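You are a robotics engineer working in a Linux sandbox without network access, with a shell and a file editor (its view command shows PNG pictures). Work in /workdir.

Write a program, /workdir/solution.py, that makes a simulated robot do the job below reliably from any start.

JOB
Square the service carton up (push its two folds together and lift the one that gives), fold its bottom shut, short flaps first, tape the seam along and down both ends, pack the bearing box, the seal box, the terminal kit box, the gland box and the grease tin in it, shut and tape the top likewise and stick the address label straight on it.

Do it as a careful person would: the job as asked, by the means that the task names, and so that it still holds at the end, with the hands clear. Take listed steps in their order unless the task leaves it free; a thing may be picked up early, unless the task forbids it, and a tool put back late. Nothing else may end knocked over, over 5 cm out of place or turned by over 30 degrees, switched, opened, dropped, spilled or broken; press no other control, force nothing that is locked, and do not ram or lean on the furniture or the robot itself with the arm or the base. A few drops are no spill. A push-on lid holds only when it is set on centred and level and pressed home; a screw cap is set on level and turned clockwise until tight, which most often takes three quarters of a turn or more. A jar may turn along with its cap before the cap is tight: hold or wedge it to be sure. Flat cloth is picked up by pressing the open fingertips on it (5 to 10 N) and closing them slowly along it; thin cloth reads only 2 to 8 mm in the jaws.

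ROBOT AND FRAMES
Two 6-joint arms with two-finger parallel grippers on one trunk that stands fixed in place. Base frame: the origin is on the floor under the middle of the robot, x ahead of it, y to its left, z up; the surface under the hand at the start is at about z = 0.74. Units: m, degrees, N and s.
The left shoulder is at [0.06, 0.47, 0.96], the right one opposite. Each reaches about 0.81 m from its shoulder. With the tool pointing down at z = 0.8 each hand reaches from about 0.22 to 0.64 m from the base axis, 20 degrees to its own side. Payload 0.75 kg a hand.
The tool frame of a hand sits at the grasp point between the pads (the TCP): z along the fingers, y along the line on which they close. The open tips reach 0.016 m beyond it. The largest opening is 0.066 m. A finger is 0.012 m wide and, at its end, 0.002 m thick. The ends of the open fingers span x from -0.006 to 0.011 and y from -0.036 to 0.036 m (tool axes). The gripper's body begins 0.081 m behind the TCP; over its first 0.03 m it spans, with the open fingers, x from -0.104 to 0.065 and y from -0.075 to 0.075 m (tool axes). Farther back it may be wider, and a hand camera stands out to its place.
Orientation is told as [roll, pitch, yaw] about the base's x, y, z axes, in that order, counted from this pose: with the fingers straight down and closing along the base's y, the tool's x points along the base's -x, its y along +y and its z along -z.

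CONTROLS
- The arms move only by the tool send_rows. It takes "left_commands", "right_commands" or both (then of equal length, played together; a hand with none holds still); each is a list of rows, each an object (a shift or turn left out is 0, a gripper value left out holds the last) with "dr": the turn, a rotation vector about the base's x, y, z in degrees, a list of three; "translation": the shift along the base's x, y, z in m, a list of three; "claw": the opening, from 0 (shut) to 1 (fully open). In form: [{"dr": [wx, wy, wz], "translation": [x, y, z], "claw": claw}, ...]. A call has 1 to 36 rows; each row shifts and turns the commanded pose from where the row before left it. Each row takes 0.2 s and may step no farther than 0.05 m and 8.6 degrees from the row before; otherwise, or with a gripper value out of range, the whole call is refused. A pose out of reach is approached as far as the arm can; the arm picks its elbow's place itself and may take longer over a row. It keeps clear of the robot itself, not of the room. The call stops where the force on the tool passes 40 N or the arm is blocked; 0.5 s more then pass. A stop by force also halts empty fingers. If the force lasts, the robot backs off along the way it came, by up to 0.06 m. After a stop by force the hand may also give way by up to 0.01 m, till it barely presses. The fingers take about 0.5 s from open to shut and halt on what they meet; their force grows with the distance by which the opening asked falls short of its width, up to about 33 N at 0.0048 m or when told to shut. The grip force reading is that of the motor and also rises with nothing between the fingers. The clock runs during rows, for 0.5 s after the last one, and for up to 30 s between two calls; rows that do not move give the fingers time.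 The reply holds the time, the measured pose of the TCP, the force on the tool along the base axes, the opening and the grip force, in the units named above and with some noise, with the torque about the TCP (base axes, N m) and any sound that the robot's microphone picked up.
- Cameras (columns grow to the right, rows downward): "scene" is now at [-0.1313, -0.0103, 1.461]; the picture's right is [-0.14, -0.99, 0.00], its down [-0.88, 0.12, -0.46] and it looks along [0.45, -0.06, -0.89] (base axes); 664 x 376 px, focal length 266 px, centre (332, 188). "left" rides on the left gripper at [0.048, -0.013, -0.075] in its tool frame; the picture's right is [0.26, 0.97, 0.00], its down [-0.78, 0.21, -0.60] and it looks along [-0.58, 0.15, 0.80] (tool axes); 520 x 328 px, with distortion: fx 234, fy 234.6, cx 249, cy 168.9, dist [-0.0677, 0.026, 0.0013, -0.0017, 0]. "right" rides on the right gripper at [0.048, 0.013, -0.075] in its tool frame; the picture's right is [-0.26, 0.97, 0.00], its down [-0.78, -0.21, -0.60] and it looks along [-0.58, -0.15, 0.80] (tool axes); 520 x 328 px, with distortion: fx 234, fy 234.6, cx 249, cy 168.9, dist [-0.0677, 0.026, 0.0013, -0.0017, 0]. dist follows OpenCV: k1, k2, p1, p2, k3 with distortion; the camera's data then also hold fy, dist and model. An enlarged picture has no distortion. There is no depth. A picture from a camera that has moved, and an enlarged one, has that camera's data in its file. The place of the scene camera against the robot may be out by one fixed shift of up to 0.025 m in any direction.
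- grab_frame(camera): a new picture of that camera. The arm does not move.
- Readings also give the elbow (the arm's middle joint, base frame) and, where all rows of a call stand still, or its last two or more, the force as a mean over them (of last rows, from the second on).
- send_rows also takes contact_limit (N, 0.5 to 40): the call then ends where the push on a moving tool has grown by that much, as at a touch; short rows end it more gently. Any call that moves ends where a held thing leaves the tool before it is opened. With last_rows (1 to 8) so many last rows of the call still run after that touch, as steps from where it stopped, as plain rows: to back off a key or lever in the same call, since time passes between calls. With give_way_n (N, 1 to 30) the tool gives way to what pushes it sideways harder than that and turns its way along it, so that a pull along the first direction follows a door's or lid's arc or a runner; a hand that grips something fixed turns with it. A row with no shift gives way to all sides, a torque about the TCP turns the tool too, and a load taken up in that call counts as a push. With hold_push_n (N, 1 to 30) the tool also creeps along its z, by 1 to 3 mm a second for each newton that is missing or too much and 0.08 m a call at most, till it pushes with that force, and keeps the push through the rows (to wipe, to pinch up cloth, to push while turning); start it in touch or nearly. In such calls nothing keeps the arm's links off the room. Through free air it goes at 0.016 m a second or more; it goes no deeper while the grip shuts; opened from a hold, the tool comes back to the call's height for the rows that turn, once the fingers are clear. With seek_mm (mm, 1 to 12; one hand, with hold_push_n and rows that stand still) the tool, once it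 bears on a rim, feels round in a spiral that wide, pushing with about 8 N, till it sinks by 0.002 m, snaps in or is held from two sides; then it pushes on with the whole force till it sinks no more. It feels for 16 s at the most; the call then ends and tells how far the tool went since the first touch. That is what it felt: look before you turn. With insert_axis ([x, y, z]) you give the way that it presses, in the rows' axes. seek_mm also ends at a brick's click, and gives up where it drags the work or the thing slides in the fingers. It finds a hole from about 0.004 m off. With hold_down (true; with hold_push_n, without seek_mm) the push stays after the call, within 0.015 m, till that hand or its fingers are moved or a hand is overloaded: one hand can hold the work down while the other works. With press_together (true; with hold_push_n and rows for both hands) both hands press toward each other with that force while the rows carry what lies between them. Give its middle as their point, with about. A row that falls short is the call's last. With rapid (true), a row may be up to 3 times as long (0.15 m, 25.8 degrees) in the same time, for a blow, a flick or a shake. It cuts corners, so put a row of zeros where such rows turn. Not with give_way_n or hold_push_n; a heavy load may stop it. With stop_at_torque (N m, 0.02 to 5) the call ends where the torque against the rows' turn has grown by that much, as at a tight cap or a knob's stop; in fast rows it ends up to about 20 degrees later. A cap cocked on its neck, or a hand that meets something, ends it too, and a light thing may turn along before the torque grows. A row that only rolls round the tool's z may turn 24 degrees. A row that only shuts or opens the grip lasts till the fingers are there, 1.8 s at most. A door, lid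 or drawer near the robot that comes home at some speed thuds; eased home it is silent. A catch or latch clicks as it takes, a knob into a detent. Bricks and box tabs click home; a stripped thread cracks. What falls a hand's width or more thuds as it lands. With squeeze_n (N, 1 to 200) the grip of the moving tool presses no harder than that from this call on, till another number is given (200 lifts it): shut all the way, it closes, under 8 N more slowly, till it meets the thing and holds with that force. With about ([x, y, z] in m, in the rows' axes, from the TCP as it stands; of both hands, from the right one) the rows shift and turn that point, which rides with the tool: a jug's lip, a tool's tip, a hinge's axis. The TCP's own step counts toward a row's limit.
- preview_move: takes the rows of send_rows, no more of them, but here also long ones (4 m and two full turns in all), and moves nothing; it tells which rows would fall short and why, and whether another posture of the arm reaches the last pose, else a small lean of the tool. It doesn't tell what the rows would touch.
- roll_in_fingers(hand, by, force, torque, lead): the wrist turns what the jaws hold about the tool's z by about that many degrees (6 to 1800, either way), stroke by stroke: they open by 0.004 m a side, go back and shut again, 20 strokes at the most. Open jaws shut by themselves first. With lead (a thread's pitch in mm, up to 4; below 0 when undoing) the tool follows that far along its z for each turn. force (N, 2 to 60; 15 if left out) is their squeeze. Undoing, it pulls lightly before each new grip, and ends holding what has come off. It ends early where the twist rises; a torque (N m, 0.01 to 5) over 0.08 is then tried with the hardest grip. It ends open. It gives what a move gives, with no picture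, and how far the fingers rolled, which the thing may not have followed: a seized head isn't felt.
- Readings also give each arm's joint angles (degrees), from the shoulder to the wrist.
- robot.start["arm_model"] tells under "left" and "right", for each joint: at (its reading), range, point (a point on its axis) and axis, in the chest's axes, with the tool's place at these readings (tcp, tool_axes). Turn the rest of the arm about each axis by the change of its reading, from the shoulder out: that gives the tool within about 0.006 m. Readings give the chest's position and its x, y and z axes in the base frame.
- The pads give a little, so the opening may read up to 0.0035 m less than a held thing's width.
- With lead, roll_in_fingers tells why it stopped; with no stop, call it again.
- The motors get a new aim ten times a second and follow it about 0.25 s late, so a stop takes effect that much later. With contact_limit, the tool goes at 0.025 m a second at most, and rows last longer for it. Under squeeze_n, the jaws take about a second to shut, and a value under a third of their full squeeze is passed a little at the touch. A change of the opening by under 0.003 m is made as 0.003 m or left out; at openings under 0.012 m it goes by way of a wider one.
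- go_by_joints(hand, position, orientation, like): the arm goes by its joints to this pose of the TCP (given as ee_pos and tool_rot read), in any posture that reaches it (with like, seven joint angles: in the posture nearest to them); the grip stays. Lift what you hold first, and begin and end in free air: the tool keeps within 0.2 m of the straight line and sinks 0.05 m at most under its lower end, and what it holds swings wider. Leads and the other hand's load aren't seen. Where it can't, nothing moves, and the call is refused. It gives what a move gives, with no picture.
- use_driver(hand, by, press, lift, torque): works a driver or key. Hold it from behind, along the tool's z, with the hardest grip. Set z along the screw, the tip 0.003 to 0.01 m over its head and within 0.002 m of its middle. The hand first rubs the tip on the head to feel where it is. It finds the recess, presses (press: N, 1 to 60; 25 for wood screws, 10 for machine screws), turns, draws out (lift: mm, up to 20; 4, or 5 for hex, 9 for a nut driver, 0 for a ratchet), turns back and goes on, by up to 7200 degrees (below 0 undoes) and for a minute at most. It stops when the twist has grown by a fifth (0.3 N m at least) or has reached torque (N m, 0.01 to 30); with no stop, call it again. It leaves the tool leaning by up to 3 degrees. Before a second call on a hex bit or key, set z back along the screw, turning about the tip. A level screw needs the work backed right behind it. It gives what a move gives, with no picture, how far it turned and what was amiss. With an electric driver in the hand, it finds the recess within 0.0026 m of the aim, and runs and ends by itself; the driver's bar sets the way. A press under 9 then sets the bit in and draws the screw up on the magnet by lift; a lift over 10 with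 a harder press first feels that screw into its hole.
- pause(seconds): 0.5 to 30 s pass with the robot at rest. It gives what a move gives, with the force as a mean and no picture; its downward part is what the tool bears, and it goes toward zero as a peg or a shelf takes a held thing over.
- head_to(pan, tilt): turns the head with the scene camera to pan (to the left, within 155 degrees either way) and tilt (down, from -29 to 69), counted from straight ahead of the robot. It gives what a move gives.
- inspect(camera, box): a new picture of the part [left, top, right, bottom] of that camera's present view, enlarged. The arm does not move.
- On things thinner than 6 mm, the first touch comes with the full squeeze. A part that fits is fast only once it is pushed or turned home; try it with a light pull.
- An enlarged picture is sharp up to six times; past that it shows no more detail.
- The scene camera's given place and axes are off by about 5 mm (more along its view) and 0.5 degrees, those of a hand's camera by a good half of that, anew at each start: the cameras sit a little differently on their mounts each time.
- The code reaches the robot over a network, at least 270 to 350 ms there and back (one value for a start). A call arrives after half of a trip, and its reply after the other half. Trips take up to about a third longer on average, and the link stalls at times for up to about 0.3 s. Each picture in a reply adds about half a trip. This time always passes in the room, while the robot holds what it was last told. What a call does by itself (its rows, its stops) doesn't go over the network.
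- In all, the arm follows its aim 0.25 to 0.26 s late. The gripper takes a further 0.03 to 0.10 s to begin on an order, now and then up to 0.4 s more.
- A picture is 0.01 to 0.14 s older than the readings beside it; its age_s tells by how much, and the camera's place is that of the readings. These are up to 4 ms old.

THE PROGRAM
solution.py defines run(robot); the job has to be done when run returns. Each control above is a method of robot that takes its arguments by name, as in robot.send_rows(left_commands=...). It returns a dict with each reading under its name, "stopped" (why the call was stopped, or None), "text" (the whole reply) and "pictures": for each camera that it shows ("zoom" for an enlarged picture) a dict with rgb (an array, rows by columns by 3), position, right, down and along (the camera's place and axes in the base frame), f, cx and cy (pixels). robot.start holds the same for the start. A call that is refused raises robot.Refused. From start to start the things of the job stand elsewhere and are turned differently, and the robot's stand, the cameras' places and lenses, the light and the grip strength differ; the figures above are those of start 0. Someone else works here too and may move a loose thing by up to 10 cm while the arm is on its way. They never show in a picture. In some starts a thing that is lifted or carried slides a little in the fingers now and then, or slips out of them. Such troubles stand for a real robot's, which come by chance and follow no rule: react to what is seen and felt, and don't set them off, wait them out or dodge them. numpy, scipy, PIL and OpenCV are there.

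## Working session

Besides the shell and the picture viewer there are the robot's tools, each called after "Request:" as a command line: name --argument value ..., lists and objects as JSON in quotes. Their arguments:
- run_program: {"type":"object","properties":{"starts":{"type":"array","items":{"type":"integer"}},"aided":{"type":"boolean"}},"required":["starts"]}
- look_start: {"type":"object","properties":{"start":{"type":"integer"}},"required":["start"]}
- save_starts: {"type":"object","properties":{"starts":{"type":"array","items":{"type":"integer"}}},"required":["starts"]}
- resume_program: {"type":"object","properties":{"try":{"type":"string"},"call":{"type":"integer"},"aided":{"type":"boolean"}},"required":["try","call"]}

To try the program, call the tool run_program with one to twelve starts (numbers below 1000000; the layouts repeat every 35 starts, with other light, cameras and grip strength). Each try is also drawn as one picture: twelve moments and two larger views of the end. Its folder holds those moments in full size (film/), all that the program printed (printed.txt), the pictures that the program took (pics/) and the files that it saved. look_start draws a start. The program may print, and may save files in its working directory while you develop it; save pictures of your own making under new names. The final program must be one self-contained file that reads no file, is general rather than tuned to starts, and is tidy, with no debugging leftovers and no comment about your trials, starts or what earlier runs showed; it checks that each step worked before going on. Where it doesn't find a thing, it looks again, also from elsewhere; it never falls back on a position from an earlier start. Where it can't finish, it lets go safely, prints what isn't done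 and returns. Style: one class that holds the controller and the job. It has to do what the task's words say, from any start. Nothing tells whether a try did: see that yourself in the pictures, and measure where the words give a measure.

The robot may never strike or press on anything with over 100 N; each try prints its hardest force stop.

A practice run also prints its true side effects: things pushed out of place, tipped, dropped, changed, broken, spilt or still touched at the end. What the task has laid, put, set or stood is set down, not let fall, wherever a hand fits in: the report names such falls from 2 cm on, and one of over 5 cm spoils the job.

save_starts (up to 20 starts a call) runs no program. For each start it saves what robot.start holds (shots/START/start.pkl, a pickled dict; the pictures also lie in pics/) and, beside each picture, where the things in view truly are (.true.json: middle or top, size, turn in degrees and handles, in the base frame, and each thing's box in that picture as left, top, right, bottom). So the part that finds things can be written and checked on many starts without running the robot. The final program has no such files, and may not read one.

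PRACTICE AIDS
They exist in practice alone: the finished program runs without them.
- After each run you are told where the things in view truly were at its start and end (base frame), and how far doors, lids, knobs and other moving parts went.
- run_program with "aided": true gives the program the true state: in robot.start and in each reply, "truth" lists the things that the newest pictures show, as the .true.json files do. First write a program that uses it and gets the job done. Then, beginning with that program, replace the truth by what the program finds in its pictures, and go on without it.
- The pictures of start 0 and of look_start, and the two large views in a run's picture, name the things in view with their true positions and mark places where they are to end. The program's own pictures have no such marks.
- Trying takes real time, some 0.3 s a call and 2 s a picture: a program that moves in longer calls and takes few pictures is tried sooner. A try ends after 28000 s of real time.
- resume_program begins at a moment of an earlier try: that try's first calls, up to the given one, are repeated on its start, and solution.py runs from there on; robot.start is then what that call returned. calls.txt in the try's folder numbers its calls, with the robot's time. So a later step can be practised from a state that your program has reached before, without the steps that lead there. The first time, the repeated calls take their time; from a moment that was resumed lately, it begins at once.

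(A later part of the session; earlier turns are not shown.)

View /workdir/dev/v.png

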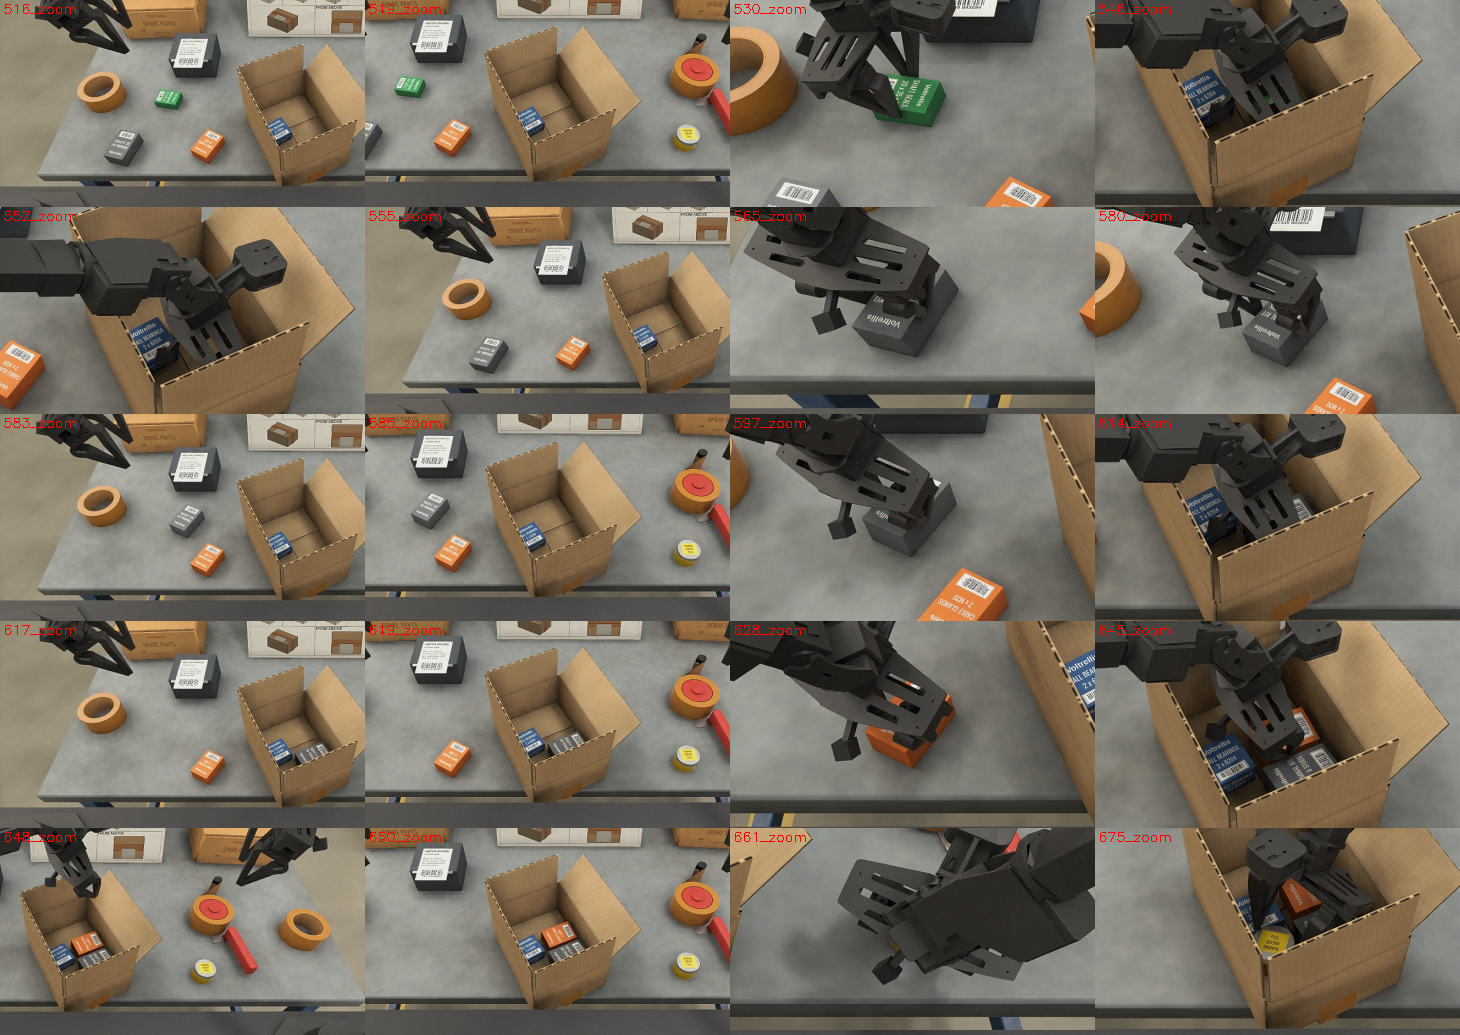

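```bash
cd /workdir; ls; wc -l src/*.py
```

```text
dev
pics
runs
shots
solution.py
src
start0
tools_truth.py
  383 src/00_head.py
  178 src/10_arms.py
  181 src/20_eyes.py
  278 src/30_erect.py
  123 src/40_tape.py
  242 src/50_pack.py
   21 src/90_run.py
 1406 total
```

```bash
cd /workdir; cat src/00_head.py
```

```text
"""Erects, packs, tapes and labels the service carton.

Lengths are in metres, angles in degrees. A pose is (position, rotation matrix) in the base frame; a waypoint
adds the wrench that the hand is to exert there. A place is (x, y, yaw) on the bench. A shape is a list of convex
parts, each given by its corners. The carton's axes are u (along the seam), w (across it) and up.
"""
import re
from collections import namedtuple
from itertools import product

import cv2
import numpy as np
from scipy.ndimage import gaussian_filter1d
from scipy.optimize import minimize
from scipy.spatial.transform import Rotation


def vec(*values):
    return np.array(values[0] if len(values) == 1 else values, float)


X, Y, Z = np.eye(3)
ZERO = np.zeros(3)
DOWN = np.diag([-1., 1., -1.])
LEFT, RIGHT = HANDS = ('left', 'right')
SIDE = {LEFT: 1, RIGHT: -1}
BENCH = 0.74

JOINT_LOW = vec(-175, -104, 2, -175, -105, -175)
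JOINT_HIGH = vec(175, 70, 178, 175, 126, 175)
STIFFNESS = vec(78, 180, 180, 50, 50, 10)           # N m per radian
UPPER_ARM, FOREARM, HAND_LENGTH = vec(.06, 0, .3), .3, .1998
EASY_REACH = .565                                   # farther from the shoulder the force reading is unusable
OPENING = .066
TIP = vec(0, 0, .016)
HULL = vec([(x, y * s, z) for s in (-1, 1) for x, y, z in (
    (0, .036, .016), (.022, .075, -.072), (-.022, .075, -.072), (.022, .075, -.1), (-.022, .075, -.1),
    (.065, .027, -.065), (.065, .027, -.092), (-.115, .022, -.1), (-.115, .022, -.145),
    (.04, .04, -.22), (-.04, .04, -.22))])
CAMERA_EYE = {hand: vec(.048, -.013 * SIDE[hand], -.075) for hand in HANDS}

# How far things may be from where they read. An arm's rows: six joints, its camera's shift and turn, its foot's.
ARM_DOUBT = vec([1, .6, .6], [3, 3, 3], [.003] * 3, [.35] * 3, [.004] * 3, [.4, .4, .01])
SCENE_DOUBT = vec([.015] * 3, [.6] * 3)

HALF_CARTON = vec(.122, .087, 0)                    # to the middle of the walls
FLAP, FLOOR = .086, .008
RIM_ON_FLAPS, RIM_ON_BOTTOM = .187, .104            # height of the long flaps' creases
SITE = vec(.39, -.05, -25)                          # where both hands reach the carton best

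WARM = vec(1, 0, -1)


def unit(v):
    return v / np.linalg.norm(v, axis=-1, keepdims=True)


def cos_sin(angle):
    return np.cos(np.radians(angle)), np.sin(np.radians(angle))


def bearing(v):
    return np.degrees(np.arctan2(v[1], v[0]))


def wrap(angle, period=360):
    return (angle + period / 2) % period - period / 2


def spin(rotation_vector):
    return cv2.Rodrigues(np.radians(rotation_vector))[0]


def rotvec(matrix):
    return Rotation.from_matrix(matrix).as_rotvec(degrees=True)


def rz(angle):
    return spin(Z * angle)


def aim(heading, lean=0., roll=0.):
    """Fingers leaning from straight down toward a heading, then rolled about themselves."""
    return rz(heading) @ spin(-Y * lean) @ DOWN @ rz(roll)


def at(point, rotation, force=ZERO, offset=TIP):
    """The waypoint that has the tool's point `offset` at `point`, pushing there with `force`."""
    arm = rotation @ offset
    return point - arm, rotation, np.r_[force, np.cross(arm, force)]


def shifted(pose, by=ZERO, force=ZERO):
    return at(pose[0] + by, pose[1], force, ZERO)


def facing(hand, eye, target, roll=0.):
    """The waypoint that has the hand's camera at `eye` and shows the target clear of the fingers."""
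    sight = unit(target - eye)
    rotation = aim(bearing(sight), np.degrees(np.arccos(-sight[2])), roll) @ spin(vec(6 * SIDE[hand], 23, 0))
    return at(eye, rotation, offset=CAMERA_EYE[hand])


def blend(a, b, share):
    return (a[0] + (b[0] - a[0]) * share, spin(rotvec(b[1] @ a[1].T) * share) @ a[1],
            *(x + (y - x) * share for x, y in zip(a[2:], b[2:])))


def steps_between(a, b, shift, turn):
    return int(np.ceil(max(np.linalg.norm(b[0] - a[0]) / shift, np.linalg.norm(rotvec(b[1] @ a[1].T)) / turn) - 1e-6))


def lowest(pose):
    return pose[0][2] + (HULL @ pose[1][2]).min()


def hand_points(opening):
    """Points all over a hand, in its tool's axes."""
    fingers = [(x * min(.006 + .32 * back, .028), side * min(opening / 2 + y, .075), .016 - back)
               for back in np.arange(0, .088, .011) for y in (0, .002 + .45 * back) for x in (-1, 1) for side in (-1, 1)]
    return np.r_[fingers, block((-.022, .022), np.linspace(-.075, .075, 7), (-.072, -.1)),
                 block([.065], (-.027, 0, .027), (-.065, -.092)), block((-.06, -.09, -.115), (-.022, .022), (-.1, -.145)),
                 block((-.04, 0, .04), (-.04, 0, .04), np.arange(-.11, -.3, -.03))]


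def clearance(points, obstacles):
    """The least distance from these points to blocks on the bench, each given by its place and size."""
    return min((np.abs((points - spot(place)) @ rz(place[2])) - size * (.5, .5, 1)).max(1).min() for place, size in obstacles)


def moved(place, x=0., y=0.):
    return place + rz(place[2]) @ vec(x, y, 0)


def shoulder(hand):
    return vec(.06, .47 * SIDE[hand], .96)


def stretch(hand, pose):
    """The wrist's distance from the shoulder."""
    return np.linalg.norm(pose[0] - pose[1][:, 2] * HAND_LENGTH - shoulder(hand))


def forward(hand, joints):
    """The tool's pose, and each joint's axis and pivot."""
    twist = -SIDE[hand] * Z
    point, rotation, hinges = shoulder(hand), np.eye(3), []
    for angle, axis, link in zip(joints, (twist, Y, Y, twist, Y, twist),
                                 (ZERO, UPPER_ARM, Z * FOREARM, ZERO, ZERO, Z * HAND_LENGTH)):
        hinges.append((rotation @ axis, point))
        rotation = rotation @ spin(axis * angle)
        point = point + rotation @ link
    return point, rotation, hinges


def jacobian(hand, joints):
    point, _, hinges = forward(hand, joints)
    axes, pivots = map(np.array, zip(*hinges))
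    return np.c_[np.cross(axes, point - pivots), axes].T


def inverse(hand, pose, wrist_bend=1):
    """Joint angles with the elbow up and the wrist bent forward (1) or back (-1); NaN out of reach."""
    wrist = pose[0] - pose[1][:, 2] * HAND_LENGTH - shoulder(hand)
    upper, crank = np.linalg.norm(UPPER_ARM), np.arctan2(UPPER_ARM[0], UPPER_ARM[2])
    cosine = (wrist @ wrist - upper ** 2 - FOREARM ** 2) / (2 * upper * FOREARM)
    if abs(cosine) > 1:
        return np.full(6, np.nan)
    bend = np.arccos(cosine)
    lift = np.degrees(np.arctan2(np.hypot(*wrist[:2]), wrist[2]) - crank
                      - np.arctan2(FOREARM * np.sin(bend), upper + FOREARM * cosine))
    waist, elbow = bearing(wrist), np.degrees(bend + crank)
    rest = (rz(waist) @ spin(Y * (lift + elbow))).T @ pose[1]
    sign = -SIDE[hand]
    return vec(sign * waist, lift, elbow, sign * bearing(rest[:, 2] * wrist_bend),
               wrist_bend * np.degrees(np.arccos(np.clip(rest[2, 2], -1, 1))), sign * bearing(rest[2, :2] * (-1, 1) * wrist_bend))


def block(xs, ys, zs):
    return vec(list(product(xs, ys, zs)))


def drum(x, y, radius, zs):
    return vec([(x + radius * c, y + radius * s, z) for c, s in zip(*cos_sin(np.arange(0, 360, 15))) for z in zs])


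def spot(place, height=0.):
    return vec(place[0], place[1], BENCH + height)


def placed(shape, place):
    rotation = rz(place[2])
    return [spot(place) + part @ rotation.T for part in shape]


def flat_carton():
    """The upper faces of the folded carton, about the middle of the wall that it lies on."""
    left = [block((-.1178, .046), (-.1356, .1356), [0]), block((-.1215, .05), (-.05, .05), [0])]
    right = [block((.054, .2878), (-.137, .137), [.0117]), block((.05, .2915), (-.052, .052), [.0117])]
    return [part + np.outer(.006 + .019 * part[:, 0], Z) for part in left] + right


def lying_carton(slant):
    part = block((-.124, .124), (-.136, .136), (0, .177))
    return [part + np.outer(part[:, 2] * np.radians(slant), X)]


def standing_carton(rim, flaps):
    """The carton with its upper flaps (at -u, +u, -w, +w) folded in by these angles from upright."""
    shape = [block((-.124, .124), (-.089, .089), (0, rim - .002))]
    for wall, angle in zip((-X, X, -Y, Y), flaps):
        half = np.where(wall, .002, HALF_CARTON - .005)
        flap = block((-half[0], half[0]), (-half[1], half[1]), (0, FLAP))
        shape.append(flap @ spin(np.cross(wall, Z) * angle).T + crease(wall, rim))
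    return shape


def crease(wall, rim):
    return wall * HALF_CARTON + Z * (rim - .004 * abs(wall[0]))


def project(view, points):
    local = (points - view['eye']) @ view['axes']
    return view['centre'] + view['focal'] * local[..., :2] / np.maximum(local[..., 2:], .02)


def sample(image, pixels):
    """The image's values at these pixels; NaN outside it."""
    grid = pixels.astype('f4').reshape(len(pixels), -1, 2)
    values = cv2.remap(image, grid[..., 0], grid[..., 1], cv2.INTER_LINEAR, borderValue=(np.nan,) * 3)
    return values.reshape(pixels.shape[:-1] + image.shape[2:])


def silhouette(pixels, shape, size):
    """The mask of a shape whose corners show at these pixels, and the rim of each part as corner indices."""
    mask, rims, first = np.zeros(size, 'f4'), [], 0
    for part in shape:
        rims.append(first + cv2.convexHull(pixels[first:first + len(part)].astype('f4'), returnPoints=False)[:, 0])
        cv2.fillConvexPoly(mask, (pixels[rims[-1]] * 16).round().astype('i4'), 1, shift=4)
        first += len(part)
    return mask, rims


def edge_marks(view, shape, tint, reach):
    """Looks across the shape's outline, `reach` pixels to each side, for where the tint ends.

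    Gives each outline point as weights of the corners, its outward normal and the edge found (NaN for none).
    """
    corners = np.concatenate(shape)
    pixels, each = project(view, corners), np.eye(len(corners))
    mask, rims = silhouette(pixels, shape, view['rgb'].shape[:2])
    weights, tangents = [], []
    for a, b in ((a, b) for rim in rims for a, b in zip(rim, np.roll(rim, -1))):
        count = min(int(np.linalg.norm(pixels[b] - pixels[a]) / 8 + .5), 40)
        weights += [each[a] + (each[b] - each[a]) * (i + .5) / count for i in range(count)]
        tangents += [pixels[b] - pixels[a]] * count
    weights, tangents = vec(weights), unit(vec(tangents))
    points, normals = project(view, weights @ corners), tangents[:, ::-1] * (1, -1)
    outer = sample(mask, points[:, None] + normals[:, None] * vec(2.5, 5, 8)[:, None]).max(1) < .5
    weights, tangents, points, normals = (x[outer] for x in (weights, tangents, points, normals))
    if not outer.any():
        return weights, normals, points
    offsets = np.arange(-reach - 4, reach + 4.01, .5)
    colours = sample(view['rgb'], points[:, None, None] + offsets[:, None, None] * normals[:, None, None]
                     + np.arange(-2, 3)[:, None] * tangents[:, None, None]).mean(2)
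    fall = np.nan_to_num(-2 * gaussian_filter1d(colours @ tint, 2, axis=1, order=1))
    light = colours.max(2)
    fall[~(np.roll(light, -7, 1) > .35 * np.roll(light, 7, 1)) & (tint.sum() == 0)] = 0     # hidden by an arm
    fall[:, :8] = fall[:, -8:] = 0
    best = np.clip(fall.argmax(1), 1, len(offsets) - 2)
    before, peak, after = (fall[np.arange(len(best)), best + i] for i in (-1, 0, 1))
    found = offsets[best] + .25 * (before - after) / np.minimum(before - 2 * peak + after, -1e-6)
    found[(peak < 4) | (before <= 0) | (after <= 0)] = np.nan
    return weights, normals, points + found[:, None] * normals


def confirmed(view, shape, tint):
    """The share of the shape's outline that lies on an edge of the picture."""
    weights, _, edges = edge_marks(view, shape, tint, 4)
    return np.sum(np.linalg.norm(project(view, weights @ np.concatenate(shape)) - edges, axis=1) < 1.5) / max(len(edges), 1)


def fit_outline(model, guess, doubt, tint, reach):
    """Tunes the values of `model` (values -> shape, views) until the shape's outline lies on the pictures' edges."""
    def misses(change):
        shape, views = model(guess + change * doubt)
        corners = np.concatenate(shape)
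        return np.concatenate([((project(view, weights @ corners) - edges) * normals).sum(1)
                               for view, (weights, normals, edges) in zip(views, marks)])

    change = np.zeros(len(guess))
    for pixels in np.r_[np.geomspace(reach, 4, 5).round(), 4]:
        shape, views = model(guess + change * doubt)
        marks = [edge_marks(view, shape, tint, pixels) for view in views]
        for scale in pixels / vec(3, 5, 7):
            miss = misses(change)
            slopes = np.nan_to_num([misses(change + step) - miss for step in np.eye(len(guess)) * .01]) / .01
            weighted = slopes * np.nan_to_num(.25 / (scale ** 2 + miss ** 2))
            change -= np.linalg.solve(weighted @ slopes.T + np.eye(len(guess)), weighted @ np.nan_to_num(miss) + change)
    return guess + change * doubt


def tan(colours):
    """How much like card these colours are, from 0 to 1."""
    red, green, blue = np.moveaxis(colours, -1, 0)
    return np.clip((red - blue) / (red + 1e-3) * 8 - .6, 0, 1) * (green > .68 * red) * (blue > .3 * red) * (red > .6)


def hued(hue, spread, saturation):
    def likeness(colours):
        hues, saturations, _ = cv2.split(cv2.cvtColor(colours.astype('f4'), cv2.COLOR_RGB2HSV))
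        return (np.abs(wrap(hues - hue)) < spread) * np.clip((saturations - saturation) * 8, 0, 1)
    return likeness


def grey(colours):
    return np.clip(2 - 8 * np.ptp(colours, axis=-1) / (colours.max(-1) + 1e-3), 0, 1)


def print_shades(item, points):
    """The shade that an item's top has at these points of it."""
    shades = np.zeros(points.shape[:-1])
    for half, low, high, shade in item.marks:
        inside = np.minimum(half * item.size[0] - np.abs(points[..., 0]),
                            (high - low) / 2 * item.size[1] - np.abs(points[..., 1] - (high + low) / 2 * item.size[1]))
        shades += (shade - shades) * np.clip(.5 + inside / .002, 0, 1)
    return shades


def fit_print(view, item, top, doubt):
    """Tunes the values of `top` (values -> pose of the item's top) until its print lies on the picture's.

    Gives the values and the likeness, up to 1.
    """
    points = block(*(np.linspace(-.47, .47, 60) * item.size[axis] for axis in (0, 1)), [0])
    shades, image = print_shades(item, points), cv2.GaussianBlur(view['rgb'] @ item.tint.astype('f4'), (0, 0), 1)

    def cost(change):
        origin, axes = top(change * doubt)
        seen = sample(image, project(view, origin + points @ axes.T))
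        shown = ~np.isnan(seen)
        return .003 * change @ change - (np.corrcoef(seen[shown], shades[shown])[0, 1] if shown.mean() > .6 else 0)

    steps = np.eye(len(doubt))
    start = min(np.r_[steps * 0, steps, -steps, steps * 2, steps * -2], key=cost)
    best = minimize(cost, start, method='Nelder-Mead', options=dict(initial_simplex=np.r_[[start], start + steps / 2], xatol=.02))
    return best.x * doubt, -best.fun


# The `marks` on an item's top show in `tint`; each is (half width, from, to, shade), in parts of the top's size.
Item = namedtuple('Item', 'name size tint likeness marks')
BOX_PRINT = (.35, .29, .39, .5), (.42, .04, .16, .45), (.3, -.13, -.02, .45), (.36, -.445, -.23, 1), (.27, -.41, -.27, .55)
BEARINGS = Item('bearing box', vec(.052, .052, .034), X, hued(212, 25, .2), BOX_PRINT)
SEALS = Item('seal box', vec(.045, .06, .024), X, hued(140, 35, .2), BOX_PRINT)
TERMINALS = Item('terminal kit box', vec(.05, .078, .036), Y, grey, BOX_PRINT)
GLANDS = Item('gland box', vec(.048, .07, .032), Z, hued(25, 20, .2), BOX_PRINT)
TIN = Item('grease tin', vec(.051, .051, .037), vec(.4, .4, -1), hued(55, 20, .12), [(.33, -.3, .3, 1)])
BOXES = [BEARINGS, SEALS, TERMINALS, GLANDS]
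FEEDER = vec(.12, .118, .075)
LABEL = Item('address label', vec(.092, .13, .075), Z, grey,
             ((.413, -.438, .438, 1), (.33, .33, .39, .7), (.3, -.07, .18, .85), (.29, -.32, -.17, .55)))

# Degrees and metres by which a grasp differs from one straight down across an item's middle.
Grasp = namedtuple('Grasp', 'turn lean skew roll slide')

# `outline` is told from the bench by `tint`; `patch` is the part that has the thing's own colour.
Thing = namedtuple('Thing', 'name outline tint patch likeness yaws')

# The tape gun as it lies, about its roller: x from the handle to the roller, y toward the roll.
HANDLE = block((-.294, -.165), (.022, .0425), (.016, .043))
GUN = Thing('tape gun', [drum(-.105, .06, .054, (.005, .054)), HANDLE], WARM,
            [drum(-.105, .06, .037, [.055]), HANDLE], hued(0, 13, .3), range(-60, 61, 4))
SPARE_ROLL = Thing('spare roll', [drum(0, 0, .054, (0, .048))], WARM, [drum(0, 0, .054, (0, .048))], hued(30, 15, .35), [0])
ROLLER, GUN_GRIP, GUN_HEEL = vec(0, 0, .029), vec(-.187, .032, .019), vec(.008, -.007, 0)
ROLLER_RADIUS = .012


def gun_rotation(yaw, pitch, roll=90):
    return rz(yaw) @ spin(Y * pitch) @ spin(X * roll)


class Trouble(Exception):
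    """A step has not worked."""
```

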